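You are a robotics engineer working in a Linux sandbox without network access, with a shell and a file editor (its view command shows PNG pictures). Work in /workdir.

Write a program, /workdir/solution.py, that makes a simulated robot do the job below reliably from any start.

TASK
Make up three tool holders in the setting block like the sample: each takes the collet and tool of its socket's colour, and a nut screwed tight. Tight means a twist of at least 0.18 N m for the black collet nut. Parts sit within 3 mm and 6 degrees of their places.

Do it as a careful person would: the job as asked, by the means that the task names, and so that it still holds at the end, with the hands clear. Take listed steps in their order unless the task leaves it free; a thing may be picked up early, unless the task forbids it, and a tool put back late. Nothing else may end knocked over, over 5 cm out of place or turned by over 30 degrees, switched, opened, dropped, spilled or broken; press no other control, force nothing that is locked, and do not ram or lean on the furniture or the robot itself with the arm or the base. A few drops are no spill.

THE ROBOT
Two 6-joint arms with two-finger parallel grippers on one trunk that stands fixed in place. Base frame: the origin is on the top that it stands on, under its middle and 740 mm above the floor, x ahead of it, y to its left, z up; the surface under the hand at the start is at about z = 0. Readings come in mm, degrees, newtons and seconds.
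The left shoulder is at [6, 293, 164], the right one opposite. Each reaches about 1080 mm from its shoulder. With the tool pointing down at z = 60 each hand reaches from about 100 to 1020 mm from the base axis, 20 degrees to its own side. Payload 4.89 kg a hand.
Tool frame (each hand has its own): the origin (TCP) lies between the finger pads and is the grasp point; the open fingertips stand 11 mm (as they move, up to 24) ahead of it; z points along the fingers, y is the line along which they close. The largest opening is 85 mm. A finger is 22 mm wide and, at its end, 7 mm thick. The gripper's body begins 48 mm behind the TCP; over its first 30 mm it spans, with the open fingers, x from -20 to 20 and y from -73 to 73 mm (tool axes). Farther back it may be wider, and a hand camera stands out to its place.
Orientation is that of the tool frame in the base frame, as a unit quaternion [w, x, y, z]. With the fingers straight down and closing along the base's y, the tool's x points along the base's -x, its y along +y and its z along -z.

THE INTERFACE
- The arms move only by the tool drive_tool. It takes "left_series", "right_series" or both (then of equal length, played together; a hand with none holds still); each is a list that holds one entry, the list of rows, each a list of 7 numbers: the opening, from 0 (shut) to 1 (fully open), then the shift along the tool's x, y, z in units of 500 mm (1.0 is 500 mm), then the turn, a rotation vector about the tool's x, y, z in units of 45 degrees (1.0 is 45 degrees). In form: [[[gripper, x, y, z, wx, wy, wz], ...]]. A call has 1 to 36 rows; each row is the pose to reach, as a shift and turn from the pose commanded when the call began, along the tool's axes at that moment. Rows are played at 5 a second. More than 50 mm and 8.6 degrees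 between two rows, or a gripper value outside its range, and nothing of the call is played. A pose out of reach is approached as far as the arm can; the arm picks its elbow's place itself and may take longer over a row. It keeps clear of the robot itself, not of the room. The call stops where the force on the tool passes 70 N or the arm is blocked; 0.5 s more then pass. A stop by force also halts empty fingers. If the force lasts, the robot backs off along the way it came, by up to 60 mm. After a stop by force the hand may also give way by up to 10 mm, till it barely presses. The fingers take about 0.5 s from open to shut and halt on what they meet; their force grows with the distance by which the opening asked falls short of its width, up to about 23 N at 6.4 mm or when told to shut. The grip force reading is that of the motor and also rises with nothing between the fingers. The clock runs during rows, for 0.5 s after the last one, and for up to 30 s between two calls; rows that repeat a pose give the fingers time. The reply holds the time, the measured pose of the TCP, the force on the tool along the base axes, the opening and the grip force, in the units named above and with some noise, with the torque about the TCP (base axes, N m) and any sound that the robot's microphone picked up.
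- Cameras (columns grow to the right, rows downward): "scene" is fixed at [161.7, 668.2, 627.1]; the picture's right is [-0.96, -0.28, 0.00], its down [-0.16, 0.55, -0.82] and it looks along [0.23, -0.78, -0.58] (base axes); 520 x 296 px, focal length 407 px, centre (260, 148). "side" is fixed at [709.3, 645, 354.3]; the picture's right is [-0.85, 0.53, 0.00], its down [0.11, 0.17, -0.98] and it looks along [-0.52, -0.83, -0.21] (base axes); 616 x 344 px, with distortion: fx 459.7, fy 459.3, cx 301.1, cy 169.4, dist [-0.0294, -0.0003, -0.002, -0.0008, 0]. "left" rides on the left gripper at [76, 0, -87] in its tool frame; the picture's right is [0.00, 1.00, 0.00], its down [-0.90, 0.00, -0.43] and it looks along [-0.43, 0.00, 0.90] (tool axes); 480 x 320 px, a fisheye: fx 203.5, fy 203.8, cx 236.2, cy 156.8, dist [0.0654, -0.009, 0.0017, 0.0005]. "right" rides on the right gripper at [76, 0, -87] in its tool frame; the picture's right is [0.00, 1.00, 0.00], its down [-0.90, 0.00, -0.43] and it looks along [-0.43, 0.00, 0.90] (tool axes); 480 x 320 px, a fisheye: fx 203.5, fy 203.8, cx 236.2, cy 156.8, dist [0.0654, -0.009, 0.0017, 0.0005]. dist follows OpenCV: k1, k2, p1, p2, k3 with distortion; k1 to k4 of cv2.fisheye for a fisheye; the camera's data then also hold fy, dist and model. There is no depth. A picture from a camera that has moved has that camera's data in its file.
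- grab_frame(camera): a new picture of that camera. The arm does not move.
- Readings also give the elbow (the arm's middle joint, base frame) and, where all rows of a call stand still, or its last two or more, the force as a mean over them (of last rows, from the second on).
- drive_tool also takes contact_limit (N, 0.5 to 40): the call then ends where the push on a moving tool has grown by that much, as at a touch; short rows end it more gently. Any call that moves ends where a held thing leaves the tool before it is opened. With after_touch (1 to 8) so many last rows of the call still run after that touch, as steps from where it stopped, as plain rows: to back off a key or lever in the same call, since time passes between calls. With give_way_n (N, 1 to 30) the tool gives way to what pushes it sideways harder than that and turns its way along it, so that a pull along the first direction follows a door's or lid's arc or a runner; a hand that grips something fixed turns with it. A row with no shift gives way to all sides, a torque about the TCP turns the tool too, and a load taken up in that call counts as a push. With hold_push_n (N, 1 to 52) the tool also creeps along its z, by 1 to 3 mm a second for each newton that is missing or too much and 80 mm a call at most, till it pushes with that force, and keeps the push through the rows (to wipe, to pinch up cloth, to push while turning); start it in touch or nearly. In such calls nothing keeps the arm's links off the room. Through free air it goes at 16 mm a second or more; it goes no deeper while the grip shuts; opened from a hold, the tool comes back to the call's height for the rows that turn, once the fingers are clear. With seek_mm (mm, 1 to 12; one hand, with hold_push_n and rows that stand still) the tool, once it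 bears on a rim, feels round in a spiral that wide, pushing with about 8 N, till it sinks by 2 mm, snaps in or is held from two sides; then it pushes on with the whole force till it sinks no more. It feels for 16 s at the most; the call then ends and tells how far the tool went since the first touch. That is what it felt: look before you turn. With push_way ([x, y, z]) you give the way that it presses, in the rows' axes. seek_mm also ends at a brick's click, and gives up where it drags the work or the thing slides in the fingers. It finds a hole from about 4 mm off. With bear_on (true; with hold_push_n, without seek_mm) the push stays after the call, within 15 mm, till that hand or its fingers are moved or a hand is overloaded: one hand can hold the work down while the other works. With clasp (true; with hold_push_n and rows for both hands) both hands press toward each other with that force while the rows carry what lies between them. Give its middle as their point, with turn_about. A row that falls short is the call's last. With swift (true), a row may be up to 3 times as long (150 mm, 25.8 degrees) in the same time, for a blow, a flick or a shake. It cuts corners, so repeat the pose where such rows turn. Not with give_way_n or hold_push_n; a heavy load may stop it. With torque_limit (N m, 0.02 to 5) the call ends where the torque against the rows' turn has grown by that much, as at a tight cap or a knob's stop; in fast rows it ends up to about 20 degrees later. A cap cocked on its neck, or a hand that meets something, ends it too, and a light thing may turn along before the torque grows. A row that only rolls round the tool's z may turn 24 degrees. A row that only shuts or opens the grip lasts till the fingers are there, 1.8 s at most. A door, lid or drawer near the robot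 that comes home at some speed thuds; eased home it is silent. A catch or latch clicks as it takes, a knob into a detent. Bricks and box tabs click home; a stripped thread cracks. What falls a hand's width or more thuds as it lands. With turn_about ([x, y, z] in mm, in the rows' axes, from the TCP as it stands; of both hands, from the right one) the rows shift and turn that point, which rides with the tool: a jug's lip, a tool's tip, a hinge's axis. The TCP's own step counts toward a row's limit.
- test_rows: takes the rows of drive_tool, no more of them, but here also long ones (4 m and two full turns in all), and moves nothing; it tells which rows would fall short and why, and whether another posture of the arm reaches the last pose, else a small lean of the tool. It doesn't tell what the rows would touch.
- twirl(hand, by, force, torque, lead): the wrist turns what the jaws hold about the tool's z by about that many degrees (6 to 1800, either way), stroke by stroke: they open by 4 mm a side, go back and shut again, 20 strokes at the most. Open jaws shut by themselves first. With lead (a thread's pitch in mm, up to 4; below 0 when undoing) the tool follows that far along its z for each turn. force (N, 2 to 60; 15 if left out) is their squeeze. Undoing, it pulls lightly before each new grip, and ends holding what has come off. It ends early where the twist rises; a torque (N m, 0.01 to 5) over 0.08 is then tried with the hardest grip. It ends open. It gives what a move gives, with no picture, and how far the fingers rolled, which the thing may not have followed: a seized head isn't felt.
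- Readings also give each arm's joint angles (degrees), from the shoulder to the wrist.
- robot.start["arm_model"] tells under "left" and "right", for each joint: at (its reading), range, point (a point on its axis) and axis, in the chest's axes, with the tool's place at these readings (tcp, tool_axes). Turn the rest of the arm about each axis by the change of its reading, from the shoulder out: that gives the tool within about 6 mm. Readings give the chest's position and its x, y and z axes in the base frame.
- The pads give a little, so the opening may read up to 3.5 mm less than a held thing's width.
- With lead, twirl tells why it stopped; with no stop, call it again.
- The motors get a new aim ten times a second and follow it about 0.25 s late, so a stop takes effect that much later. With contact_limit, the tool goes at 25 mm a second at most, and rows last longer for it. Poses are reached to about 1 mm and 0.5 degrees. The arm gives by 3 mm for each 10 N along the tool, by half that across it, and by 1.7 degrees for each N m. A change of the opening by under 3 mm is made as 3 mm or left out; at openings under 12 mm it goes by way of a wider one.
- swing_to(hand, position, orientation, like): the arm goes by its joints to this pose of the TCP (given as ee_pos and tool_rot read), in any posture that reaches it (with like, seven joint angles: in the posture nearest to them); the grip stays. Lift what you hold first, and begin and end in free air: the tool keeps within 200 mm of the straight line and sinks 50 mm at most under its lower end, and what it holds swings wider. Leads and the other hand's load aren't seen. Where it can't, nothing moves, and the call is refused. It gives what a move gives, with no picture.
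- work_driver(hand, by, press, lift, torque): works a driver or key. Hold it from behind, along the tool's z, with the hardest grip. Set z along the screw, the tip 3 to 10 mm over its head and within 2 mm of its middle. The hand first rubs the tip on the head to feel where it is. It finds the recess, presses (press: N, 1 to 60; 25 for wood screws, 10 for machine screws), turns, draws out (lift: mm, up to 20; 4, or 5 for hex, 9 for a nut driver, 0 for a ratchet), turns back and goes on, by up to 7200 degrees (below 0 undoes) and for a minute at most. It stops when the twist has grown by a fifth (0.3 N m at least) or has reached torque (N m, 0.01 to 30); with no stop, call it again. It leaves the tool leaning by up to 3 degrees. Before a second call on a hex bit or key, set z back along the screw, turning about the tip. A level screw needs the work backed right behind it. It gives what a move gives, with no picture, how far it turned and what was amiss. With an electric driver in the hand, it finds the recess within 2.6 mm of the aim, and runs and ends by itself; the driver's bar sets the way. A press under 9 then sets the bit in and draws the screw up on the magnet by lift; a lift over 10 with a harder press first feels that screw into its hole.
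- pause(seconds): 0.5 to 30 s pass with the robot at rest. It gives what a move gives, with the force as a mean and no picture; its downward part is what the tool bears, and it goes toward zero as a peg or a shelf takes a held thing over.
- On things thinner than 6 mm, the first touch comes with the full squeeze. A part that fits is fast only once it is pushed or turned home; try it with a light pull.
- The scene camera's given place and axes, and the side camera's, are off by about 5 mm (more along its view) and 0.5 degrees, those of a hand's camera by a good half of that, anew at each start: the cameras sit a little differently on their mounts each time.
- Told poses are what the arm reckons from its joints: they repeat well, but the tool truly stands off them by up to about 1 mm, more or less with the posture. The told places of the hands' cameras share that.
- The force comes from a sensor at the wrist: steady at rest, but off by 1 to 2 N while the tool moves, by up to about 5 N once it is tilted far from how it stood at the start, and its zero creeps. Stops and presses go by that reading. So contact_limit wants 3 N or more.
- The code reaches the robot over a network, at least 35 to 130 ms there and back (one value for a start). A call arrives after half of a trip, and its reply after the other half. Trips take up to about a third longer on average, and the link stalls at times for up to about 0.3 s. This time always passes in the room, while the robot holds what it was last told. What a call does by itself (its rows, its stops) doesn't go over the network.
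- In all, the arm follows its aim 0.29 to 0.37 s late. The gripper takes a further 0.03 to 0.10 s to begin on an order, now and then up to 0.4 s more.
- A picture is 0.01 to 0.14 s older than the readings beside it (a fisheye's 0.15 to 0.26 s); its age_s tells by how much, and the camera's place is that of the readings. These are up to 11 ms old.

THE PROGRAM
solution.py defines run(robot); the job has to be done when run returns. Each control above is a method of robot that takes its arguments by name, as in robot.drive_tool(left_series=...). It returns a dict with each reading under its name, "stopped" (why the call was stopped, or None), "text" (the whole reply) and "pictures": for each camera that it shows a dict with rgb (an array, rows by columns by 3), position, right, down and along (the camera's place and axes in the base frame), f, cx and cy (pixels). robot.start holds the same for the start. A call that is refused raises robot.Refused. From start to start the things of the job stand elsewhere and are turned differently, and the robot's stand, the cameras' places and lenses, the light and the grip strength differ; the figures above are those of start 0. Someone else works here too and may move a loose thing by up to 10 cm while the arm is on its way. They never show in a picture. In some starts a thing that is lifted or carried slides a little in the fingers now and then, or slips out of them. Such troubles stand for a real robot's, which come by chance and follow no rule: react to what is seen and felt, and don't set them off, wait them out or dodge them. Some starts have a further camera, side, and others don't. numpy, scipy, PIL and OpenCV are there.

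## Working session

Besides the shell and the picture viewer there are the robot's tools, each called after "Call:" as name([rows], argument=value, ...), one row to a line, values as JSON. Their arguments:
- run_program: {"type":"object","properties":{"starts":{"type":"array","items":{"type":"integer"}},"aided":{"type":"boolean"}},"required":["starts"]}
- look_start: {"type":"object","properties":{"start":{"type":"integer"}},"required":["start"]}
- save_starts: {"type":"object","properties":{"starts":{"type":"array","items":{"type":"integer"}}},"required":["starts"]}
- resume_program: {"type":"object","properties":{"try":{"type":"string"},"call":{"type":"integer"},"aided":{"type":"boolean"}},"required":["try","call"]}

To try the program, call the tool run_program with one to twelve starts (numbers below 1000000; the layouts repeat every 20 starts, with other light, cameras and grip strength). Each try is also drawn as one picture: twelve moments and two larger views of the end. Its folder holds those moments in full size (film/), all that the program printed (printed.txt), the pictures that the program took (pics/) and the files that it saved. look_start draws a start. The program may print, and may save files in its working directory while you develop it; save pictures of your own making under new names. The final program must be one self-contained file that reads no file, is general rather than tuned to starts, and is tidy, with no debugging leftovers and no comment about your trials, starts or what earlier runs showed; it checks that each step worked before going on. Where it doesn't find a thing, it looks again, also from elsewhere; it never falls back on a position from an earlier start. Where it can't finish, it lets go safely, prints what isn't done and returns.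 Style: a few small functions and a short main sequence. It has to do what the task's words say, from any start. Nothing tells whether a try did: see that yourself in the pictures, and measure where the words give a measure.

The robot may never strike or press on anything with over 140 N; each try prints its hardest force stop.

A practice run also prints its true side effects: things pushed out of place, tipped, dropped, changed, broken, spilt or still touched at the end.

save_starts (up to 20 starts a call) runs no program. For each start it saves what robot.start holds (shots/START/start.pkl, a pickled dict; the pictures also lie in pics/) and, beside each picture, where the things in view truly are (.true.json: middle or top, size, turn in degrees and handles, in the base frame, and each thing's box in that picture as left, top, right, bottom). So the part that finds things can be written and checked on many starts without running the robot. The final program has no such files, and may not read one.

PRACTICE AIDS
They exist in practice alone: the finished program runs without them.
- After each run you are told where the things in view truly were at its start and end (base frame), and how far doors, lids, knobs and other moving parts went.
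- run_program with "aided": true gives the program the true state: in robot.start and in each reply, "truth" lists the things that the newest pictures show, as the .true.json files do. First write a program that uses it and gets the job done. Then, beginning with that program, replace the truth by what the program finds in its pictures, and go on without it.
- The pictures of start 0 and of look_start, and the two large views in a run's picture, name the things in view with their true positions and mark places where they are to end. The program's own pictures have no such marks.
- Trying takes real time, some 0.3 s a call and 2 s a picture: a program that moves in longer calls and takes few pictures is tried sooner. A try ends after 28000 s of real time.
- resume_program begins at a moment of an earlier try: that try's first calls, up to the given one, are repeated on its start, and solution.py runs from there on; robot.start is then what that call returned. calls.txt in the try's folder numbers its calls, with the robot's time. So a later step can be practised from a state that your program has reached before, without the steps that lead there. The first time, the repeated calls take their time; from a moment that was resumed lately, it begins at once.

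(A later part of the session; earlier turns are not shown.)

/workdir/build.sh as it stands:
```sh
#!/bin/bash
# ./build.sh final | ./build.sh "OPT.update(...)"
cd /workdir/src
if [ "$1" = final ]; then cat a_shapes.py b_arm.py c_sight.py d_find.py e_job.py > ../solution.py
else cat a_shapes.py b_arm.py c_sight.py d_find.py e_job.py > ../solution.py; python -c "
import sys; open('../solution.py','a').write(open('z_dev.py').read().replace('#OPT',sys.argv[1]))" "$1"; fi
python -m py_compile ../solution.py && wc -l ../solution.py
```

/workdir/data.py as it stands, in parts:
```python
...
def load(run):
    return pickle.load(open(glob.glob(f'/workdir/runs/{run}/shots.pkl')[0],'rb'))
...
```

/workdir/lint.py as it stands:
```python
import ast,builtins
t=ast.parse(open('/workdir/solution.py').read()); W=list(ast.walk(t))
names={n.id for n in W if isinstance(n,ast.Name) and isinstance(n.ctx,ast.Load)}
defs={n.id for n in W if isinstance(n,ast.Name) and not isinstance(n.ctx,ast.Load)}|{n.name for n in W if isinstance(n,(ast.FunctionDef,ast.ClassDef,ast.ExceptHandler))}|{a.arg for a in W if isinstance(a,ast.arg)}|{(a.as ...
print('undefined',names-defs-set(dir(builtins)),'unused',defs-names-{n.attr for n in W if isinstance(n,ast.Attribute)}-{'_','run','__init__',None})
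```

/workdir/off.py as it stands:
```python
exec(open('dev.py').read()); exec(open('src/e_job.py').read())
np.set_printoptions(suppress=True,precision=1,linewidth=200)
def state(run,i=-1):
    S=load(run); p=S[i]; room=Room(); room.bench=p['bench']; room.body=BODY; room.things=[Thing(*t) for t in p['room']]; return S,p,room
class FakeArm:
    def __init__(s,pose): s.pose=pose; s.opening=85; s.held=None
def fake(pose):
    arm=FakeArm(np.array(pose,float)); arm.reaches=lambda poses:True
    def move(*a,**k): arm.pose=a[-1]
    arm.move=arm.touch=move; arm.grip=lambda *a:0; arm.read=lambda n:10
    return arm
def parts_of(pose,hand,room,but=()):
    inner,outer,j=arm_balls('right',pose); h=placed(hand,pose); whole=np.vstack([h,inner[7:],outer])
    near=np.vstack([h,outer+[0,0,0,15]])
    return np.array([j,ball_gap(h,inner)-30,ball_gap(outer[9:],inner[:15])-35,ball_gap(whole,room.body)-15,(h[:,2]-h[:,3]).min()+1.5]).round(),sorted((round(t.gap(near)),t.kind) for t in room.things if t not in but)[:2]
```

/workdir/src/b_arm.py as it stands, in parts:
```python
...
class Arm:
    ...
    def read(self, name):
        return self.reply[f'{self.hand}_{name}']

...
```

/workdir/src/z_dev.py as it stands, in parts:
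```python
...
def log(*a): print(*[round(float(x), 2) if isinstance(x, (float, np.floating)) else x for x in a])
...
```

```bash
cd /workdir && for s in 421 431 432 435 437 438; do echo == $s; grep -n "new nut.*lean 180" -A9 runs/029_start$s/log.txt | grep "new nut\|PICK nut\|SET\|Trying" | cut -c1-150 | head -22; done; grep -B6 -A8 "drill does not go in" runs/029_start421/log.txt | cut -c1-200
```

```text
== 421
81:     new nut [125.2 245.4 21.3] lean 180 hd 180 0.52
83-PICK nut [124.9 245.6 23.0] lean 180 hd 180 [137.6 245.6 29.7 0.0 45.0] MOVING [6.0 5.0 0.0 45.0 0.0] open 54.4 t 487.6 real 10
87-   SET DOWN at [350.1 -50.2 91.2 -59.7 -44.9]
89-     new nut [353.9 -54.4 17.3] lean 90 hd -60 0.64
== 431
136:     new nut [515.6 -139.2 24.8] lean 180 hd 180 0.59
138-PICK nut [520.1 -129.4 18.2] lean 90 hd -116 [510.9 -138.2 34.7 -25.7 -15.0] MOVING [11.5 7.0 90.0 -15.0 0.0] open 40.1 t 904.9 real 12
141-PICK nut [516.8 -128.1 18.2] lean 90 hd -100 [510.4 -139.2 34.7 -9.7 -15.0] MOVING [11.5 7.0 90.0 -15.0 0.0] open 40.1 t 913.8 real 9
143-PICK nut [520.3 -129.6 18.2] lean 90 hd -119 [510.7 -137.9 34.7 -29.1 -15.0] MOVING [11.5 7.0 90.0 -15.0 0.0] open 40.1 t 920.6 real 10
145-PICK nut [518.8 -128.5 18.2] lean 90 hd -109 [510.7 -138.3 34.7 -19.2 -15.0] MOVING [11.5 7.0 90.0 -15.0 0.0] open 40.1 t 926.7 real 9
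155:     new nut [460.6 -51.7 21.7] lean 180 hd 180 0.56
157-PICK nut [460.6 -51.3 23.0] lean 180 hd 180 [473.3 -51.3 29.7 0.0 45.0] MOVING [6.0 5.0 0.0 45.0 0.0] open 54.4 t 1017.2 real 8
161-   SET DOWN at [500.1 50.2 91.1 -240.0 -45.4]
163-     new nut [499.2 57.5 18.1] lean 90 hd 121 0.71
== 432
156:     new nut [420.7 73.3 22.4] lean 180 hd 180 0.57
158-PICK nut [420.8 73.5 23.0] lean 180 hd 180 [433.5 73.5 29.7 0.0 45.0] MOVING [6.0 5.0 0.0 45.0 0.0] open 54.4 t 980.0 real 9
162-   SET DOWN at [500.3 150.6 91.4 -60.2 -45.3]
164-     new nut [501.6 142.1 18.3] lean 90 hd -61 0.68
== 435
160:     new nut [367.2 -252.1 21.8] lean 180 hd 180 0.55
162-PICK nut [367.0 -252.0 23.0] lean 180 hd 180 [379.8 -252.0 29.7 0.0 45.0] MOVING [6.0 5.0 0.0 45.0 0.0] open 54.4 t 1113.4 real 11
166-   SET DOWN at [450.2 -299.5 91.4 60.0 -44.8]
168-     new nut [453.6 -292.9 17.3] lean 90 hd 60 0.67
204:     new nut [409.8 -288.6 21.5] lean 180 hd 180 0.54
206-PICK nut [409.5 -288.4 23.0] lean 180 hd 180 [422.2 -288.4 29.7 0.0 45.0] MOVING [6.0 5.0 0.0 45.0 0.0] open 54.4 t 1429.1 real 10
210-   SET DOWN at [500.0 -349.8 91.4 59.6 -45.0]
212-     new nut [504.2 -342.2 17.6] lean 90 hd 59 0.68
== 437
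125:     new nut [458.7 7.9 21.0] lean 180 hd 180 0.52
127-PICK nut [436.9 -76.8 0.0] lean 0 hd 0 [436.9 -76.8 30.0 255.0 0.0] fits open 54.32 t 780.0 real 3
131-Trying again: the held thing left the tool
133-     new nut [437.8 -77.6 -1.9] lean 0 hd 0 0.65
== 438
133:     new nut [261.3 73.2 21.4] lean 180 hd 180 0.51
135-PICK nut [261.0 73.1 23.0] lean 180 hd 180 [259.1 74.2 25.1 330.0 -45.0] MOVING [11.5 20.0 330.0 -45.0 0.0] open 54.32 t 840.9 real 7
139-   SET DOWN at [500.3 200.1 84.2 -239.8 44.9]
141-     new nut [500.3 197.0 18.3] lean 90 hd -61 0.68
   refit #66 drill/red [272.6 -227.0 4.0] lean 0 hd 0 m 0.55  [err [0.6 1.0 -0.5] true tilt 0 yaw -106.0] real 0
   refit #67 drill/red [272.5 -226.5 4.0] lean 0 hd 0 m 0.42  [err [0.5 1.5 -0.5] true tilt 0 yaw -106.0] real 0
   insert drill [200.3 143.0 123.0 0.0 -0.1] call 448
   STOP the force on the tool changed by as much at [200.3 142.1 188.9 0.1 0.0] aim [200.4 143.5 123.0 0.0 -0.1] F [0.1 -0.2 -0.7] w 11.5 t 610.6 call 451
   STOP short at [200.3 142.1 188.9 0.1 0.0] aim [200.3 142.1 188.9 0.1 0.0] F [-1.7 -2.2 9.6] w 11.5 t 631.8 call 453
   STOP the force on the tool changed by as much at [205.7 143.9 151.9 0.1 -0.0] aim [205.5 144.0 123.0 0.1 0.1] F [-0.3 -0.6 -0.6] w 11.5 t 632.9 call 454
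Trying again: the drill does not go in
   STOP the held thing left the tool; the comman at [260.6 200.5 120.7 0.1 29.9] aim [350.0 200.0 99.4 0.0 56.0] F [0.0 -1.7 -0.3] w 0.0 t 655.0 call 459
Trying again: the held thing left the tool
   inspect #70 True drill/red [200.1 142.9 61.7] lean 0 hd -90 m 0.27  [err [-0.9 -0.1 1.2] true tilt 0 yaw -59.0]
STOCK #70 3 views, real 0 gone [] missing []
   refit #73 nut [354.1 -54.1 18.2] lean 90 hd -60 m 0.63  [err [0.8 0.9 0.2] true tilt 90 yaw -149.0] real 0
PICK nut [354.1 -54.1 18.2] lean 90 hd -60 [369.5 -80.8 32.0 -60.0 45.0] fits open 54.4 t 692.3 real 3
   refit #74 nut [354.0 -54.2 18.2] lean 90 hd -60 m 0.51  [err [0.9 0.8 0.2] true tilt 90 yaw -149.0] real 0
   refit #75 nut [354.0 -54.3 18.2] lean 90 hd -59 m 0.46  [err [0.9 0.8 0.2] true tilt 90 yaw -149.0] real 0
```

```bash
cd /workdir && python - <<'E'
import glob,re,collections
C=collections.Counter(); ap={'holder':63,'collet':38,'nut':86}
for d in sorted(glob.glob('runs/02[2-9]_*')):
    try: L=open(d+'/log.txt').read().split('\n')
    except Exception: continue
    for i,l in enumerate(L):
        if l.startswith('   insert'):
            k=l.split()[1]; z=float(l.split('[')[1].split()[2]); C[k]+=1
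            if 'STOP the force' in L[i+1]:
                zz=float(L[i+1].split('[')[1].split()[2]); h=zz-z
                if h>ap.get(k,65)-12: print(d[5:],k,round(h),[x[:70] for x in L[i+2:i+4]])
print(C)
E
grep -h "Trying" runs/02[5-9]_*/log.txt | sort | uniq -c | sort -rn
```

```text
024_start300 holder 70 ['   STOP short at [306.5 -253.4 149.2 -75.3 -0.2] aim [297.7 -253.2 153', '   STOP the force on the tool changed by as much at [307.1 -253.7 149.']
024_start300 holder 70 ['   STOP the force on the tool changed by as much at [298.3 -258.6 153.', '   STOP short at [305.3 -263.8 149.5 -118.9 -0.0] aim [298.3 -258.6 15']
024_start300 holder 70 ['   STOP the force on the tool changed by as much at [298.6 -258.3 152.', 'Trying again: the holder does not go in']
029_start421 drill 66 ['   STOP short at [200.3 142.1 188.9 0.1 0.0] aim [200.3 142.1 188.9 0.', '   STOP the force on the tool changed by as much at [205.7 143.9 151.9']
Counter({'holder': 213, 'collet': 132, 'nut': 112, 'tap': 42, 'reamer': 39, 'drill': 36})
    122 Trying again: dropped on purpose
     28 Trying again: there is no clear grasp of the collet
     28 Trying again: the held thing left the tool
     26 Trying again: no reamer is to be seen
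     15 Trying again: there is no clear grasp of the nut
     14 Trying again: no drill is to be seen
      9 Trying again: the reamer is not where it was
      9 Trying again: the arm was blocked (forearm on something outside)
      8 Trying again: no collet is to be seen
      7 Trying again: the fingers met something on the way to the holder
      6 Trying again: the fingers missed the collet
      6 Trying again: the collet is not where it was
      5 Trying again: the fingers met something on the way to the collet
      4 Trying again: the nut is not where it was
      2 Trying again: the nut does not keep still
      2 Trying again: the fingers met something on the way to the drill
      1 Trying again: the fingers missed the nut
      1 Trying again: the fingers met something on the way to the reamer
      1 Trying again: the drill does not go in
      1 Trying again: the arm was blocked (hand on something outside)
      1 Trying again: the arm was blocked
      1 Trying again: the arm fell short
```

```bash
cd /workdir && ./build.sh final && python lint.py && grep -n "truth\|open(\|pickle\|OPT" solution.py; awk 'length>150' solution.py | wc -l
```

```text
1287 ../solution.py
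undefined set() unused set()
3
```

Call:
run_program(starts=[440,441,448,450,451,452,454,455,456,457,458,459])

```text
start 440: the program ran to its end; ended at 833 s after 396 calls; force stops 0; side effects: none; picture: runs/030_start440/film.png
truly, at the start (base frame, mm): tool holder middle [158.0, -120.0, 37.0], turned -144.0 degrees; red collet middle [199.0, -239.0, 17.0], turned -118.0 degrees; red-banded drill middle [254.0, -472.0, 48.0], turned -107.0 degrees; tool holder middle [212.0, 118.0, 37.0], turned 57.0 degrees; blue collet middle [408.0, -137.0, 17.0], turned 36.0 degrees; blue-banded reamer middle [240.0, -520.0, 45.0], turned -107.0 degrees; tool holder middle [424.0, 32.0, 21.0], turned 42.0 degrees; yellow collet middle [257.0, -336.0, 17.0], turned 100.0 degrees; yellow-banded tap middle [269.0, -424.0, 42.0], turned -107.0 degrees; black collet nut middle [412.0, -465.0, 12.0], turned -139.0 degrees; black collet nut middle [473.0, -315.0, 12.0], turned 98.0 degrees; black collet nut middle [429.0, -8.0, 12.0], turned -95.0 degrees; finished sample chuck middle [570.0, -180.0, 82.0], turned -90.0 degrees; holder rack middle [372.0, 133.0, 20.0], turned -106.0 degrees; lid middle [660.0, 320.0, 153.0], turned -90.0 degrees
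truly, at the end (base frame, mm): tool holder middle [300.0, -252.0, 45.0], turned -88.0 degrees; red collet middle [300.0, -108.0, 76.0], turned -99.0 degrees; red-banded drill middle [300.0, -108.0, 104.0], turned -39.0 degrees; tool holder middle [300.0, -180.0, 45.0], turned 91.0 degrees; blue collet middle [300.0, -181.0, 76.0], turned 38.0 degrees; blue-banded reamer middle [300.0, -181.0, 101.0], turned -19.0 degrees; tool holder middle [300.0, -108.0, 45.0], turned 91.0 degrees; yellow collet middle [300.0, -252.0, 76.0], turned 128.0 degrees; yellow-banded tap middle [301.0, -252.0, 98.0], turned -58.0 degrees; black collet nut middle [300.0, -108.0, 85.0], turned -103.0 degrees; black collet nut middle [300.0, -252.0, 85.0], turned 87.0 degrees; black collet nut middle [300.0, -180.0, 85.0], turned -136.0 degrees; finished sample chuck middle [570.0, -180.0, 82.0], turned -90.0 degrees; holder rack middle [372.0, 133.0, 20.0], turned -106.0 degrees; tool stand middle [231.0, -465.0, 11.0], turned -107.0 degrees
All three tool holders are made up and tight.

start 441: the program ran to its end; ended at 765 s after 340 calls; force stops 0; side effects: none; picture: runs/030_start441/film.png
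truly, at the start (base frame, mm): tool holder middle [342.0, 381.0, 37.0], turned 148.0 degrees; red collet middle [56.0, -284.0, 17.0], turned 79.0 degrees; red-banded drill middle [272.0, -228.0, 48.0], turned -106.0 degrees; tool holder middle [268.0, 194.0, 37.0], turned -83.0 degrees; blue collet middle [129.0, -84.0, 17.0], turned 179.0 degrees; blue-banded reamer middle [259.0, -276.0, 45.0], turned -106.0 degrees; tool holder middle [346.0, 80.0, 37.0], turned 46.0 degrees; yellow collet middle [440.0, -126.0, 17.0], turned 142.0 degrees; yellow-banded tap middle [286.0, -180.0, 42.0], turned -106.0 degrees; black collet nut middle [337.0, 279.0, 12.0], turned -82.0 degrees; black collet nut middle [151.0, 296.0, 12.0], turned 132.0 degrees; black collet nut middle [312.0, -16.0, 12.0], turned 21.0 degrees; finished sample chuck middle [470.0, 70.0, 82.0], turned -90.0 degrees; lid middle [560.0, 570.0, 153.0], turned -90.0 degrees; penetrating oil can middle [560.0, 570.0, 81.0], turned -90.0 degrees; holder rack middle [230.0, 340.0, 20.0], turned -90.0 degrees
truly, at the end (base frame, mm): tool holder middle [200.0, 142.0, 45.0], turned 91.0 degrees; red collet middle [200.0, 142.0, 76.0], turned 92.0 degrees; red-banded drill middle [200.0, 142.0, 104.0], turned -69.0 degrees; tool holder middle [200.0, 70.0, 45.0], turned -88.0 degrees; blue collet middle [200.0, 69.0, 76.0], turned -178.0 degrees; blue-banded reamer middle [199.0, 69.0, 101.0], turned -45.0 degrees; tool holder middle [200.0, -2.0, 45.0], turned 89.0 degrees; yellow collet middle [200.0, -2.0, 76.0], turned 179.0 degrees; yellow-banded tap middle [201.0, -2.0, 98.0], turned -77.0 degrees; black collet nut middle [200.0, 142.0, 85.0], turned -108.0 degrees; black collet nut middle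 [200.0, 70.0, 85.0], turned 97.0 degrees; black collet nut middle [200.0, -2.0, 85.0], turned 7.0 degrees; holder rack middle [230.0, 340.0, 20.0], turned -90.0 degrees; finished sample chuck middle [470.0, 70.0, 82.0], turned -90.0 degrees; tool stand middle [248.0, -221.0, 11.0], turned -106.0 degrees
All three tool holders are made up and tight.

start 448: the program ran to its end; ended at 966 s after 482 calls; force stops 0; side effects: none; picture: runs/030_start448/film.png
truly, at the start (base frame, mm): tool holder middle [163.0, 54.0, 37.0], turned -162.0 degrees; red collet middle [426.0, -323.0, 17.0], turned 175.0 degrees; red-banded drill middle [433.0, -446.0, 48.0], turned -74.0 degrees; tool holder middle [548.0, -52.0, 37.0], turned -118.0 degrees; blue collet middle [227.0, -186.0, 17.0], turned -129.0 degrees; blue-banded reamer middle [447.0, -494.0, 45.0], turned -74.0 degrees; tool holder middle [376.0, -261.0, 21.0], turned -121.0 degrees; yellow collet middle [423.0, -149.0, 17.0], turned -101.0 degrees; yellow-banded tap middle [419.0, -398.0, 42.0], turned -74.0 degrees; black collet nut middle [485.0, 15.0, 12.0], turned -75.0 degrees; black collet nut middle [293.0, -436.0, 12.0], turned 172.0 degrees; black collet nut middle [240.0, -579.0, 12.0], turned -98.0 degrees; lid middle [660.0, 320.0, 153.0], turned -90.0 degrees; finished sample chuck middle [570.0, -180.0, 82.0], turned -90.0 degrees; tool stand middle [409.0, -453.0, 11.0], turned -74.0 degrees; penetrating oil can middle [660.0, 320.0, 81.0], turned -90.0 degrees
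truly, at the end (base frame, mm): tool holder middle [300.0, -180.0, 45.0], turned 90.0 degrees; red collet middle [300.0, -108.0, 76.0], turned -151.0 degrees; red-banded drill middle [301.0, -108.0, 104.0], turned -11.0 degrees; tool holder middle [300.0, -252.0, 45.0], turned -89.0 degrees; blue collet middle [300.0, -180.0, 76.0], turned -133.0 degrees; blue-banded reamer middle [300.0, -180.0, 101.0], turned -31.0 degrees; tool holder middle [300.0, -108.0, 45.0], turned 90.0 degrees; yellow collet middle [300.0, -251.0, 76.0], turned -118.0 degrees; yellow-banded tap middle [300.0, -252.0, 98.0], turned -44.0 degrees; black collet nut middle [300.0, -180.0, 85.0], turned -109.0 degrees; black collet nut middle [300.0, -252.0, 85.0], turned -172.0 degrees; black collet nut middle [300.0, -108.0, 85.0], turned -29.0 degrees; holder rack middle [330.0, 90.0, 20.0], turned -90.0 degrees; finished sample chuck middle [570.0, -180.0, 82.0], turned -90.0 degrees; tool stand middle [409.0, -453.0, 11.0], turned -74.0 degrees
Trying again: the held thing left the tool
Trying again: the held thing left the tool
All three tool holders are made up and tight.

start 450: the program ran to its end; ended at 753 s after 336 calls; force stops 0; side effects: none; picture: runs/030_start450/film.png
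truly, at the start (base frame, mm): tool holder middle [163.0, -66.0, 37.0], turned 13.0 degrees; red collet middle [383.0, -335.0, 17.0], turned 14.0 degrees; red-banded drill middle [297.0, -431.0, 48.0], turned -105.0 degrees; tool holder middle [528.0, 171.0, 37.0], turned -132.0 degrees; blue collet middle [452.0, -278.0, 17.0], turned -109.0 degrees; blue-banded reamer middle [284.0, -480.0, 45.0], turned -105.0 degrees; tool holder middle [169.0, 299.0, 37.0], turned -41.0 degrees; yellow collet middle [440.0, -89.0, 17.0], turned -77.0 degrees; yellow-banded tap middle [310.0, -383.0, 42.0], turned -105.0 degrees; black collet nut middle [232.0, -62.0, 12.0], turned -70.0 degrees; black collet nut middle [186.0, -213.0, 12.0], turned -45.0 degrees; black collet nut middle [531.0, -23.0, 12.0], turned -36.0 degrees; lid middle [660.0, 370.0, 153.0], turned -90.0 degrees; finished sample chuck middle [570.0, -130.0, 82.0], turned -90.0 degrees; penetrating oil can middle [660.0, 370.0, 81.0], turned -90.0 degrees
truly, at the end (base frame, mm): tool holder middle [300.0, -202.0, 45.0], turned 90.0 degrees; red collet middle [300.0, -59.0, 76.0], turned 58.0 degrees; red-banded drill middle [299.0, -59.0, 104.0], turned -32.0 degrees; tool holder middle [300.0, -130.0, 45.0], turned -91.0 degrees; blue collet middle [299.0, -131.0, 76.0], turned -90.0 degrees; blue-banded reamer middle [299.0, -130.0, 101.0], turned -31.0 degrees; tool holder middle [300.0, -58.0, 45.0], turned -91.0 degrees; yellow collet middle [299.0, -202.0, 76.0], turned -91.0 degrees; yellow-banded tap middle [299.0, -201.0, 98.0], turned -60.0 degrees; black collet nut middle [300.0, -130.0, 85.0], turned -113.0 degrees; black collet nut middle [300.0, -202.0, 85.0], turned -79.0 degrees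; black collet nut middle [300.0, -58.0, 85.0], turned -53.0 degrees; holder rack middle [330.0, 140.0, 20.0], turned -90.0 degrees; finished sample chuck middle [570.0, -130.0, 82.0], turned -90.0 degrees; tool stand middle [273.0, -425.0, 11.0], turned -105.0 degrees
All three tool holders are made up and tight.

start 451: the program ran to its end; ended at 809 s after 379 calls; force stops 0; side effects: none; picture: runs/030_start451/film.png
truly, at the start (base frame, mm): tool holder middle [139.0, 108.0, 37.0], turned 57.0 degrees; red collet middle [210.0, -380.0, 17.0], turned -1.0 degrees; red-banded drill middle [338.0, -468.0, 48.0], turned -78.0 degrees; tool holder middle [238.0, -169.0, 37.0], turned 70.0 degrees; blue collet middle [400.0, -349.0, 17.0], turned 116.0 degrees; blue-banded reamer middle [348.0, -517.0, 45.0], turned -78.0 degrees; tool holder middle [441.0, -9.0, 37.0], turned -153.0 degrees; yellow collet middle [220.0, -109.0, 17.0], turned 39.0 degrees; yellow-banded tap middle [328.0, -419.0, 42.0], turned -78.0 degrees; black collet nut middle [442.0, -91.0, 12.0], turned -70.0 degrees; black collet nut middle [373.0, -169.0, 12.0], turned 105.0 degrees; black collet nut middle [449.0, -160.0, 12.0], turned 171.0 degrees; lid middle [660.0, 320.0, 153.0], turned -90.0 degrees; penetrating oil can middle [660.0, 320.0, 81.0], turned -90.0 degrees; holder rack middle [330.0, 90.0, 20.0], turned -90.0 degrees; finished sample chuck middle [570.0, -180.0, 82.0], turned -90.0 degrees
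truly, at the end (base frame, mm): tool holder middle [300.0, -108.0, 45.0], turned 88.0 degrees; red collet middle [300.0, -109.0, 76.0], turned 40.0 degrees; red-banded drill middle [300.0, -109.0, 104.0], turned -3.0 degrees; tool holder middle [300.0, -252.0, 45.0], turned 88.0 degrees; blue collet middle [301.0, -181.0, 76.0], turned 148.0 degrees; blue-banded reamer middle [301.0, -181.0, 101.0], turned -21.0 degrees; tool holder middle [300.0, -180.0, 45.0], turned -92.0 degrees; yellow collet middle [300.0, -252.0, 76.0], turned 13.0 degrees; yellow-banded tap middle [300.0, -252.0, 98.0], turned -36.0 degrees; black collet nut middle [300.0, -108.0, 85.0], turned -99.0 degrees; black collet nut middle [300.0, -252.0, 85.0], turned 64.0 degrees; black collet nut middle [300.0, -180.0, 85.0], turned 143.0 degrees; holder rack middle [330.0, 90.0, 20.0], turned -90.0 degrees; finished sample chuck middle [570.0, -180.0, 82.0], turned -90.0 degrees; tool stand middle [313.0, -473.0, 11.0], turned -78.0 degrees
Trying again: the held thing left the tool
All three tool holders are made up and tight.

start 452: the program ran to its end; ended at 868 s after 430 calls; force stops 0; side effects: none; picture: runs/030_start452/film.png
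truly, at the start (base frame, mm): tool holder middle [460.0, -143.0, 37.0], turned -174.0 degrees; red collet middle [418.0, -468.0, 17.0], turned 116.0 degrees; red-banded drill middle [257.0, -387.0, 48.0], turned -60.0 degrees; tool holder middle [257.0, 69.0, 37.0], turned 74.0 degrees; blue collet middle [413.0, -398.0, 17.0], turned 105.0 degrees; blue-banded reamer middle [282.0, -431.0, 45.0], turned -60.0 degrees; tool holder middle [434.0, 21.0, 37.0], turned -44.0 degrees; yellow collet middle [509.0, -295.0, 17.0], turned 52.0 degrees; yellow-banded tap middle [232.0, -344.0, 42.0], turned -60.0 degrees; black collet nut middle [444.0, 117.0, 12.0], turned -131.0 degrees; black collet nut middle [201.0, -72.0, 12.0], turned -59.0 degrees; black collet nut middle [183.0, -193.0, 12.0], turned 103.0 degrees; lid middle [660.0, 370.0, 153.0], turned -90.0 degrees; finished sample chuck middle [570.0, -130.0, 82.0], turned -90.0 degrees; penetrating oil can middle [660.0, 370.0, 81.0], turned -90.0 degrees; holder rack middle [330.0, 140.0, 20.0], turned -90.0 degrees
truly, at the end (base frame, mm): tool holder middle [300.0, -202.0, 45.0], turned -88.0 degrees; red collet middle [300.0, -58.0, 76.0], turned -168.0 degrees; red-banded drill middle [300.0, -58.0, 104.0], turned -1.0 degrees; tool holder middle [300.0, -58.0, 45.0], turned 89.0 degrees; blue collet middle [300.0, -131.0, 76.0], turned 147.0 degrees; blue-banded reamer middle [300.0, -130.0, 101.0], turned -4.0 degrees; tool holder middle [300.0, -130.0, 45.0], turned 89.0 degrees; yellow collet middle [300.0, -203.0, 76.0], turned 74.0 degrees; yellow-banded tap middle [299.0, -203.0, 98.0], turned -42.0 degrees; black collet nut middle [300.0, -58.0, 85.0], turned -162.0 degrees; black collet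 nut middle [300.0, -130.0, 85.0], turned -105.0 degrees; black collet nut middle [300.0, -202.0, 85.0], turned 72.0 degrees; holder rack middle [330.0, 140.0, 20.0], turned -90.0 degrees; finished sample chuck middle [570.0, -130.0, 82.0], turned -90.0 degrees; tool stand middle [235.0, -399.0, 11.0], turned -60.0 degrees
Trying again: the held thing left the tool
Trying again: the held thing left the tool
All three tool holders are made up and tight.

start 454: the program ran to its end; ended at 938 s after 444 calls; force stops 0; side effects: none; picture: runs/030_start454/film.png
truly, at the start (base frame, mm): tool holder middle [512.0, 76.0, 37.0], turned -9.0 degrees; red collet middle [405.0, -214.0, 17.0], turned -119.0 degrees; red-banded drill middle [334.0, -362.0, 48.0], turned -85.0 degrees; tool holder middle [405.0, 197.0, 37.0], turned -165.0 degrees; blue collet middle [167.0, -162.0, 17.0], turned 149.0 degrees; blue-banded reamer middle [338.0, -411.0, 45.0], turned -85.0 degrees; tool holder middle [177.0, 255.0, 37.0], turned 149.0 degrees; yellow collet middle [383.0, -140.0, 17.0], turned -48.0 degrees; yellow-banded tap middle [329.0, -312.0, 42.0], turned -85.0 degrees; black collet nut middle [160.0, -85.0, 12.0], turned -37.0 degrees; black collet nut middle [339.0, -197.0, 12.0], turned 119.0 degrees; black collet nut middle [346.0, -2.0, 12.0], turned -176.0 degrees; lid middle [610.0, 370.0, 153.0], turned -90.0 degrees; finished sample chuck middle [520.0, -130.0, 82.0], turned -90.0 degrees; penetrating oil can middle [610.0, 370.0, 81.0], turned -90.0 degrees; holder rack middle [280.0, 140.0, 20.0], turned -90.0 degrees
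truly, at the end (base frame, mm): tool holder middle [250.0, -202.0, 45.0], turned 91.0 degrees; red collet middle [250.0, -59.0, 76.0], turned -90.0 degrees; red-banded drill middle [250.0, -59.0, 104.0], turned -29.0 degrees; tool holder middle [250.0, -131.0, 45.0], turned -91.0 degrees; blue collet middle [250.0, -131.0, 76.0], turned 151.0 degrees; blue-banded reamer middle [250.0, -132.0, 101.0], turned -28.0 degrees; tool holder middle [250.0, -58.0, 45.0], turned 90.0 degrees; yellow collet middle [249.0, -203.0, 76.0], turned 138.0 degrees; yellow-banded tap middle [249.0, -203.0, 98.0], turned -54.0 degrees; black collet nut middle [250.0, -131.0, 85.0], turned -82.0 degrees; black collet nut middle [250.0, -202.0, 85.0], turned 100.0 degrees; black collet nut middle [250.0, -58.0, 85.0], turned 152.0 degrees; holder rack middle [280.0, 140.0, 20.0], turned -90.0 degrees; finished sample chuck middle [520.0, -130.0, 82.0], turned -90.0 degrees; tool stand middle [308.0, -364.0, 11.0], turned -86.0 degrees
Trying again: the held thing left the tool
All three tool holders are made up and tight.

start 455: the program ran to its end; ended at 827 s after 375 calls; force stops 0; side effects: none; picture: runs/030_start455/film.png
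truly, at the start (base frame, mm): tool holder middle [398.0, 141.0, 37.0], turned 89.0 degrees; red collet middle [360.0, -121.0, 17.0], turned 144.0 degrees; red-banded drill middle [261.0, -297.0, 48.0], turned -119.0 degrees; tool holder middle [550.0, 128.0, 37.0], turned -142.0 degrees; blue collet middle [349.0, -221.0, 17.0], turned 17.0 degrees; blue-banded reamer middle [237.0, -341.0, 45.0], turned -119.0 degrees; tool holder middle [449.0, -77.0, 37.0], turned -93.0 degrees; yellow collet middle [528.0, -187.0, 17.0], turned -106.0 degrees; yellow-banded tap middle [285.0, -253.0, 42.0], turned -119.0 degrees; black collet nut middle [531.0, 273.0, 12.0], turned 165.0 degrees; black collet nut middle [470.0, -303.0, 12.0], turned 165.0 degrees; black collet nut middle [372.0, -293.0, 12.0], turned 44.0 degrees; lid middle [660.0, 470.0, 153.0], turned -90.0 degrees; penetrating oil can middle [660.0, 470.0, 81.0], turned -90.0 degrees; finished sample chuck middle [570.0, -30.0, 82.0], turned -90.0 degrees; holder rack middle [330.0, 240.0, 20.0], turned -90.0 degrees
truly, at the end (base frame, mm): tool holder middle [300.0, -30.0, 45.0], turned 91.0 degrees; red collet middle [300.0, 42.0, 76.0], turned 163.0 degrees; red-banded drill middle [301.0, 42.0, 104.0], turned -76.0 degrees; tool holder middle [300.0, 42.0, 45.0], turned -92.0 degrees; blue collet middle [300.0, -31.0, 76.0], turned 47.0 degrees; blue-banded reamer middle [301.0, -31.0, 101.0], turned -73.0 degrees; tool holder middle [300.0, -102.0, 45.0], turned -89.0 degrees; yellow collet middle [300.0, -102.0, 76.0], turned -89.0 degrees; yellow-banded tap middle [300.0, -102.0, 98.0], turned -89.0 degrees; black collet nut middle [300.0, 42.0, 85.0], turned 137.0 degrees; black collet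 nut middle [300.0, -102.0, 85.0], turned 170.0 degrees; black collet nut middle [300.0, -30.0, 85.0], turned 97.0 degrees; holder rack middle [330.0, 240.0, 20.0], turned -90.0 degrees; finished sample chuck middle [570.0, -30.0, 82.0], turned -90.0 degrees; tool stand middle [239.0, -285.0, 11.0], turned -119.0 degrees
Trying again: the nut is not where it was
All three tool holders are made up and tight.

start 456: the program ran to its end; ended at 1178 s after 652 calls; force stops 0; side effects: none; picture: runs/030_start456/film.png
truly, at the start (base frame, mm): tool holder middle [345.0, 226.0, 37.0], turned -89.0 degrees; red collet middle [241.0, -434.0, 17.0], turned -174.0 degrees; red-banded drill middle [268.0, -305.0, 48.0], turned -57.0 degrees; tool holder middle [149.0, -22.0, 37.0], turned -88.0 degrees; blue collet middle [21.0, -313.0, 17.0], turned -65.0 degrees; blue-banded reamer middle [295.0, -347.0, 45.0], turned -57.0 degrees; tool holder middle [396.0, 71.0, 37.0], turned -170.0 degrees; yellow collet middle [407.0, -76.0, 10.0], turned -130.0 degrees; yellow-banded tap middle [241.0, -263.0, 42.0], turned -57.0 degrees; black collet nut middle [48.0, 279.0, 12.0], turned 148.0 degrees; black collet nut middle [297.0, -162.0, 12.0], turned 87.0 degrees; black collet nut middle [289.0, -52.0, 12.0], turned -97.0 degrees; lid middle [560.0, 420.0, 153.0], turned -90.0 degrees; penetrating oil can middle [560.0, 420.0, 81.0], turned -90.0 degrees; finished sample chuck middle [470.0, -80.0, 82.0], turned -90.0 degrees
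truly, at the end (base frame, mm): tool holder middle [200.0, -8.0, 45.0], turned 91.0 degrees; red collet middle [200.0, -8.0, 76.0], turned -71.0 degrees; red-banded drill middle [200.0, -8.0, 104.0], turned 4.0 degrees; tool holder middle [200.0, -152.0, 45.0], turned -88.0 degrees; blue collet middle [200.0, -80.0, 76.0], turned -88.0 degrees; blue-banded reamer middle [200.0, -80.0, 101.0], turned 2.0 degrees; tool holder middle [200.0, -80.0, 45.0], turned -88.0 degrees; yellow collet middle [200.0, -152.0, 76.0], turned 138.0 degrees; yellow-banded tap middle [200.0, -151.0, 98.0], turned -27.0 degrees; black collet nut middle [200.0, -80.0, 85.0], turned 78.0 degrees; black collet nut middle [200.0, -152.0, 85.0], turned 78.0 degrees; black collet nut middle [200.0, -8.0, 85.0], turned -16.0 degrees; holder rack middle [230.0, 190.0, 20.0], turned -90.0 degrees; finished sample chuck middle [470.0, -80.0, 82.0], turned -90.0 degrees; tool stand middle [247.0, -318.0, 11.0], turned -57.0 degrees
Trying again: the held thing left the tool
Trying again: there is no clear grasp of the collet
Trying again: the held thing left the tool
All three tool holders are made up and tight.

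start 457: the program ran to its end; ended at 861 s after 379 calls; force stops 0; side effects: none; picture: runs/030_start457/film.png
truly, at the start (base frame, mm): tool holder middle [214.0, 207.0, 37.0], turned -102.0 degrees; red collet middle [546.0, -319.0, 17.0], turned -34.0 degrees; red-banded drill middle [368.0, -375.0, 48.0], turned -88.0 degrees; tool holder middle [203.0, -48.0, 37.0], turned -63.0 degrees; blue collet middle [162.0, -311.0, 17.0], turned -21.0 degrees; blue-banded reamer middle [370.0, -425.0, 45.0], turned -88.0 degrees; tool holder middle [414.0, 181.0, 37.0], turned 56.0 degrees; yellow collet middle [443.0, -191.0, 17.0], turned 122.0 degrees; yellow-banded tap middle [365.0, -325.0, 42.0], turned -88.0 degrees; black collet nut middle [377.0, 10.0, 12.0], turned 4.0 degrees; black collet nut middle [319.0, -253.0, 12.0], turned 165.0 degrees; black collet nut middle [436.0, -78.0, 12.0], turned 47.0 degrees; lid middle [660.0, 420.0, 153.0], turned -90.0 degrees; finished sample chuck middle [570.0, -80.0, 82.0], turned -90.0 degrees; penetrating oil can middle [660.0, 420.0, 81.0], turned -90.0 degrees; holder rack middle [330.0, 190.0, 20.0], turned -90.0 degrees
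truly, at the end (base frame, mm): tool holder middle [300.0, -8.0, 45.0], turned -92.0 degrees; red collet middle [300.0, -7.0, 76.0], turned 0.0 degrees; red-banded drill middle [301.0, -7.0, 104.0], turned -29.0 degrees; tool holder middle [300.0, -152.0, 45.0], turned -89.0 degrees; blue collet middle [300.0, -80.0, 76.0], turned 12.0 degrees; blue-banded reamer middle [301.0, -80.0, 101.0], turned -17.0 degrees; tool holder middle [300.0, -80.0, 45.0], turned 92.0 degrees; yellow collet middle [300.0, -152.0, 76.0], turned 139.0 degrees; yellow-banded tap middle [300.0, -152.0, 98.0], turned -59.0 degrees; black collet nut middle [300.0, -80.0, 85.0], turned -23.0 degrees; black collet nut middle [300.0, -152.0, 85.0], turned 167.0 degrees; black collet nut middle [300.0, -8.0, 85.0], turned 23.0 degrees; holder rack middle [330.0, 190.0, 20.0], turned -90.0 degrees; finished sample chuck middle [570.0, -80.0, 82.0], turned -90.0 degrees; tool stand middle [343.0, -376.0, 11.0], turned -88.0 degrees
Trying again: the fingers missed the nut
All three tool holders are made up and tight.

start 458: the program ran to its end; ended at 795 s after 373 calls; force stops 0; side effects: none; picture: runs/030_start458/film.png
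truly, at the start (base frame, mm): tool holder middle [448.0, 319.0, 37.0], turned 81.0 degrees; red collet middle [91.0, -266.0, 17.0], turned -5.0 degrees; red-banded drill middle [435.0, -349.0, 48.0], turned -91.0 degrees; tool holder middle [177.0, -54.0, 37.0], turned 58.0 degrees; blue collet middle [434.0, -230.0, 17.0], turned 140.0 degrees; blue-banded reamer middle [434.0, -399.0, 45.0], turned -91.0 degrees; tool holder middle [251.0, 151.0, 37.0], turned 13.0 degrees; yellow collet middle [297.0, -284.0, 17.0], turned -147.0 degrees; yellow-banded tap middle [435.0, -299.0, 42.0], turned -91.0 degrees; black collet nut middle [176.0, 28.0, 12.0], turned -20.0 degrees; black collet nut middle [531.0, 184.0, 12.0], turned -111.0 degrees; black collet nut middle [404.0, -42.0, 12.0], turned 25.0 degrees; lid middle [660.0, 420.0, 153.0], turned -90.0 degrees; penetrating oil can middle [660.0, 420.0, 81.0], turned -90.0 degrees; finished sample chuck middle [570.0, -80.0, 82.0], turned -90.0 degrees; tool stand middle [410.0, -349.0, 11.0], turned -91.0 degrees
truly, at the end (base frame, mm): tool holder middle [300.0, -8.0, 45.0], turned 92.0 degrees; red collet middle [300.0, -9.0, 76.0], turned 30.0 degrees; red-banded drill middle [300.0, -9.0, 104.0], turned -26.0 degrees; tool holder middle [300.0, -152.0, 45.0], turned 89.0 degrees; blue collet middle [300.0, -80.0, 76.0], turned 175.0 degrees; blue-banded reamer middle [299.0, -80.0, 101.0], turned -31.0 degrees; tool holder middle [300.0, -80.0, 45.0], turned -89.0 degrees; yellow collet middle [300.0, -152.0, 76.0], turned -121.0 degrees; yellow-banded tap middle [300.0, -151.0, 98.0], turned -62.0 degrees; black collet nut middle [300.0, -80.0, 85.0], turned -77.0 degrees; black collet nut middle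 [300.0, -8.0, 85.0], turned -133.0 degrees; black collet nut middle [300.0, -152.0, 85.0], turned 7.0 degrees; holder rack middle [330.0, 190.0, 20.0], turned -90.0 degrees; finished sample chuck middle [570.0, -80.0, 82.0], turned -90.0 degrees; tool stand middle [409.0, -350.0, 11.0], turned -91.0 degrees
Trying again: the collet is not where it was
All three tool holders are made up and tight.

start 459: the program ran to its end; ended at 811 s after 378 calls; force stops 0; side effects: none; picture: runs/030_start459/film.png
truly, at the start (base frame, mm): tool holder middle [404.0, 190.0, 37.0], turned -96.0 degrees; red collet middle [412.0, -309.0, 17.0], turned 31.0 degrees; red-banded drill middle [264.0, -401.0, 48.0], turned -82.0 degrees; tool holder middle [250.0, 56.0, 37.0], turned 148.0 degrees; blue collet middle [392.0, -465.0, 17.0], turned -140.0 degrees; blue-banded reamer middle [271.0, -451.0, 45.0], turned -82.0 degrees; tool holder middle [222.0, -172.0, 37.0], turned -126.0 degrees; yellow collet middle [416.0, -155.0, 17.0], turned 41.0 degrees; yellow-banded tap middle [257.0, -352.0, 42.0], turned -82.0 degrees; black collet nut middle [422.0, -49.0, 12.0], turned 0.0 degrees; black collet nut middle [500.0, -7.0, 12.0], turned 123.0 degrees; black collet nut middle [556.0, -268.0, 12.0], turned 0.0 degrees; finished sample chuck middle [570.0, -130.0, 82.0], turned -90.0 degrees; lid middle [660.0, 370.0, 153.0], turned -90.0 degrees; penetrating oil can middle [660.0, 370.0, 81.0], turned -90.0 degrees; holder rack middle [330.0, 140.0, 20.0], turned -90.0 degrees
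truly, at the end (base frame, mm): tool holder middle [300.0, -59.0, 45.0], turned -89.0 degrees; red collet middle [300.0, -59.0, 76.0], turned 74.0 degrees; red-banded drill middle [300.0, -58.0, 104.0], turned -18.0 degrees; tool holder middle [300.0, -130.0, 45.0], turned 91.0 degrees; blue collet middle [300.0, -131.0, 76.0], turned -80.0 degrees; blue-banded reamer middle [300.0, -131.0, 101.0], turned -8.0 degrees; tool holder middle [300.0, -202.0, 45.0], turned -90.0 degrees; yellow collet middle [300.0, -203.0, 76.0], turned 54.0 degrees; yellow-banded tap middle [300.0, -203.0, 98.0], turned -55.0 degrees; black collet nut middle [300.0, -202.0, 85.0], turned -46.0 degrees; black collet nut middle [300.0, -130.0, 85.0], turned 98.0 degrees; black collet nut middle [300.0, -59.0, 85.0], turned 14.0 degrees; holder rack middle [330.0, 140.0, 20.0], turned -90.0 degrees; finished sample chuck middle [570.0, -130.0, 82.0], turned -90.0 degrees; tool stand middle [240.0, -405.0, 11.0], turned -83.0 degrees
Trying again: the fingers missed the collet
All three tool holders are made up and tight.
```

View /workdir/runs/030_start456/film.png

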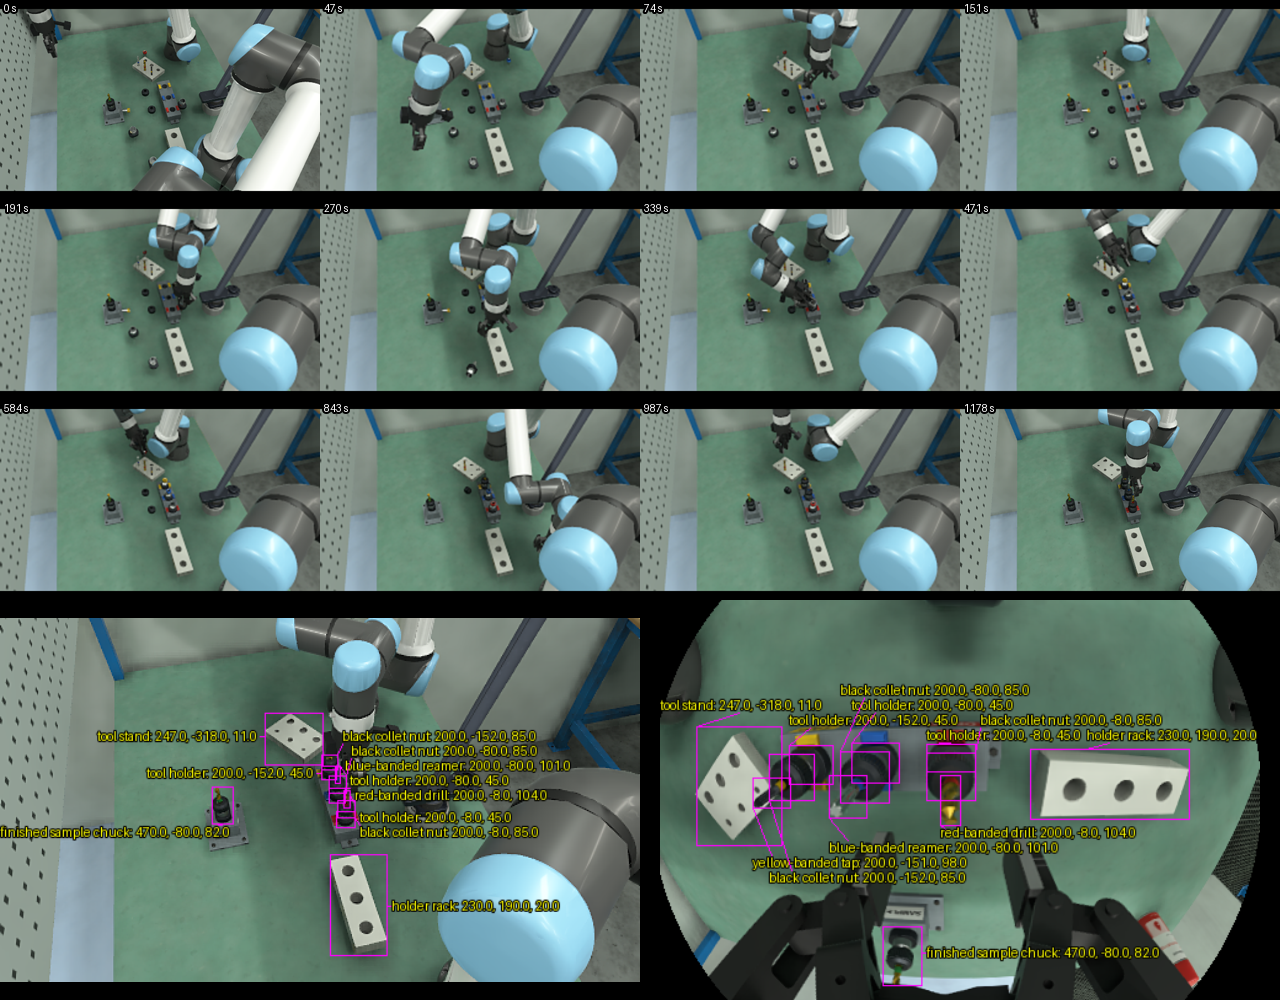

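```bash
cd /workdir; cp solution.py old/final_030.py; grep -h twirl runs/030_start456/calls.txt | cut -c1-200; grep -h TWIRL runs/026_*/log.txt | grep -v "TWIRL None" | sed 's/[0-9.]* [0-9]* \[.*//' | cut -c1-200 | sort | uniq -c; ls runs/030_start456 runs/030_start456/pics | head -20
```

```text
474 708.2 s twirl
478 759.5 s twirl
578 932.4 s twirl
582 982.3 s twirl
647 1124.8 s twirl
651 1175.8 s twirl
     32    TWIRL the twist at the wrist rose to the torque asked for 
runs/030_start456:
calls.txt
film
film.png
pics
printed.txt
solution.py

runs/030_start456/pics:
000_left.json
000_left.png
000_right.json
000_right.png
000_scene.json
000_scene.png
000_side.json
000_side.png
006_right.json
006_right.png
010_right.json
```

```bash
cd /workdir && cat > q49.py <<'E'
exec(open('off.py').read())
import collections
C=collections.Counter()
for d in sorted(glob.glob('runs/02[2-9]_*')):
    try: S=load(d[5:])
    except Exception: continue
    last={}
    for p in S[-12:]:
        for t in p['truth'] or []:
            if 'banded' in t['name'] or 'collet' in t['name'] and 'nut' not in t['name']: last[t['name']]=t
    for n,t in last.items():
        if t['centre'][2]>70:
            C[n.split()[-1],t['tilt']>6]+=1
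            if t['tilt']>6: print(d,n,t['centre'],t['tilt'])
    for t in S[-1]['truth'] or []:
        if 'nut' in t['name'] and t['centre'][2]>70:
            C['nut',t['tilt']>6]+=1
            if t['tilt']>6: print(d,t['name'],t['centre'],t['tilt'])
print(C)
E
python q49.py; grep -h "PICK \(reamer\|tap\|drill\)[^ ]* .*lean 9" runs/02[2-9]_*/log.txt | cut -d' ' -f2 | sort | uniq -c
```

```text
Counter({('collet', False): 132, ('nut', False): 112, ('tap', False): 42, ('reamer', False): 39, ('drill', False): 36})
     20 drill/red
     24 reamer/blue
     14 tap/yellow
```

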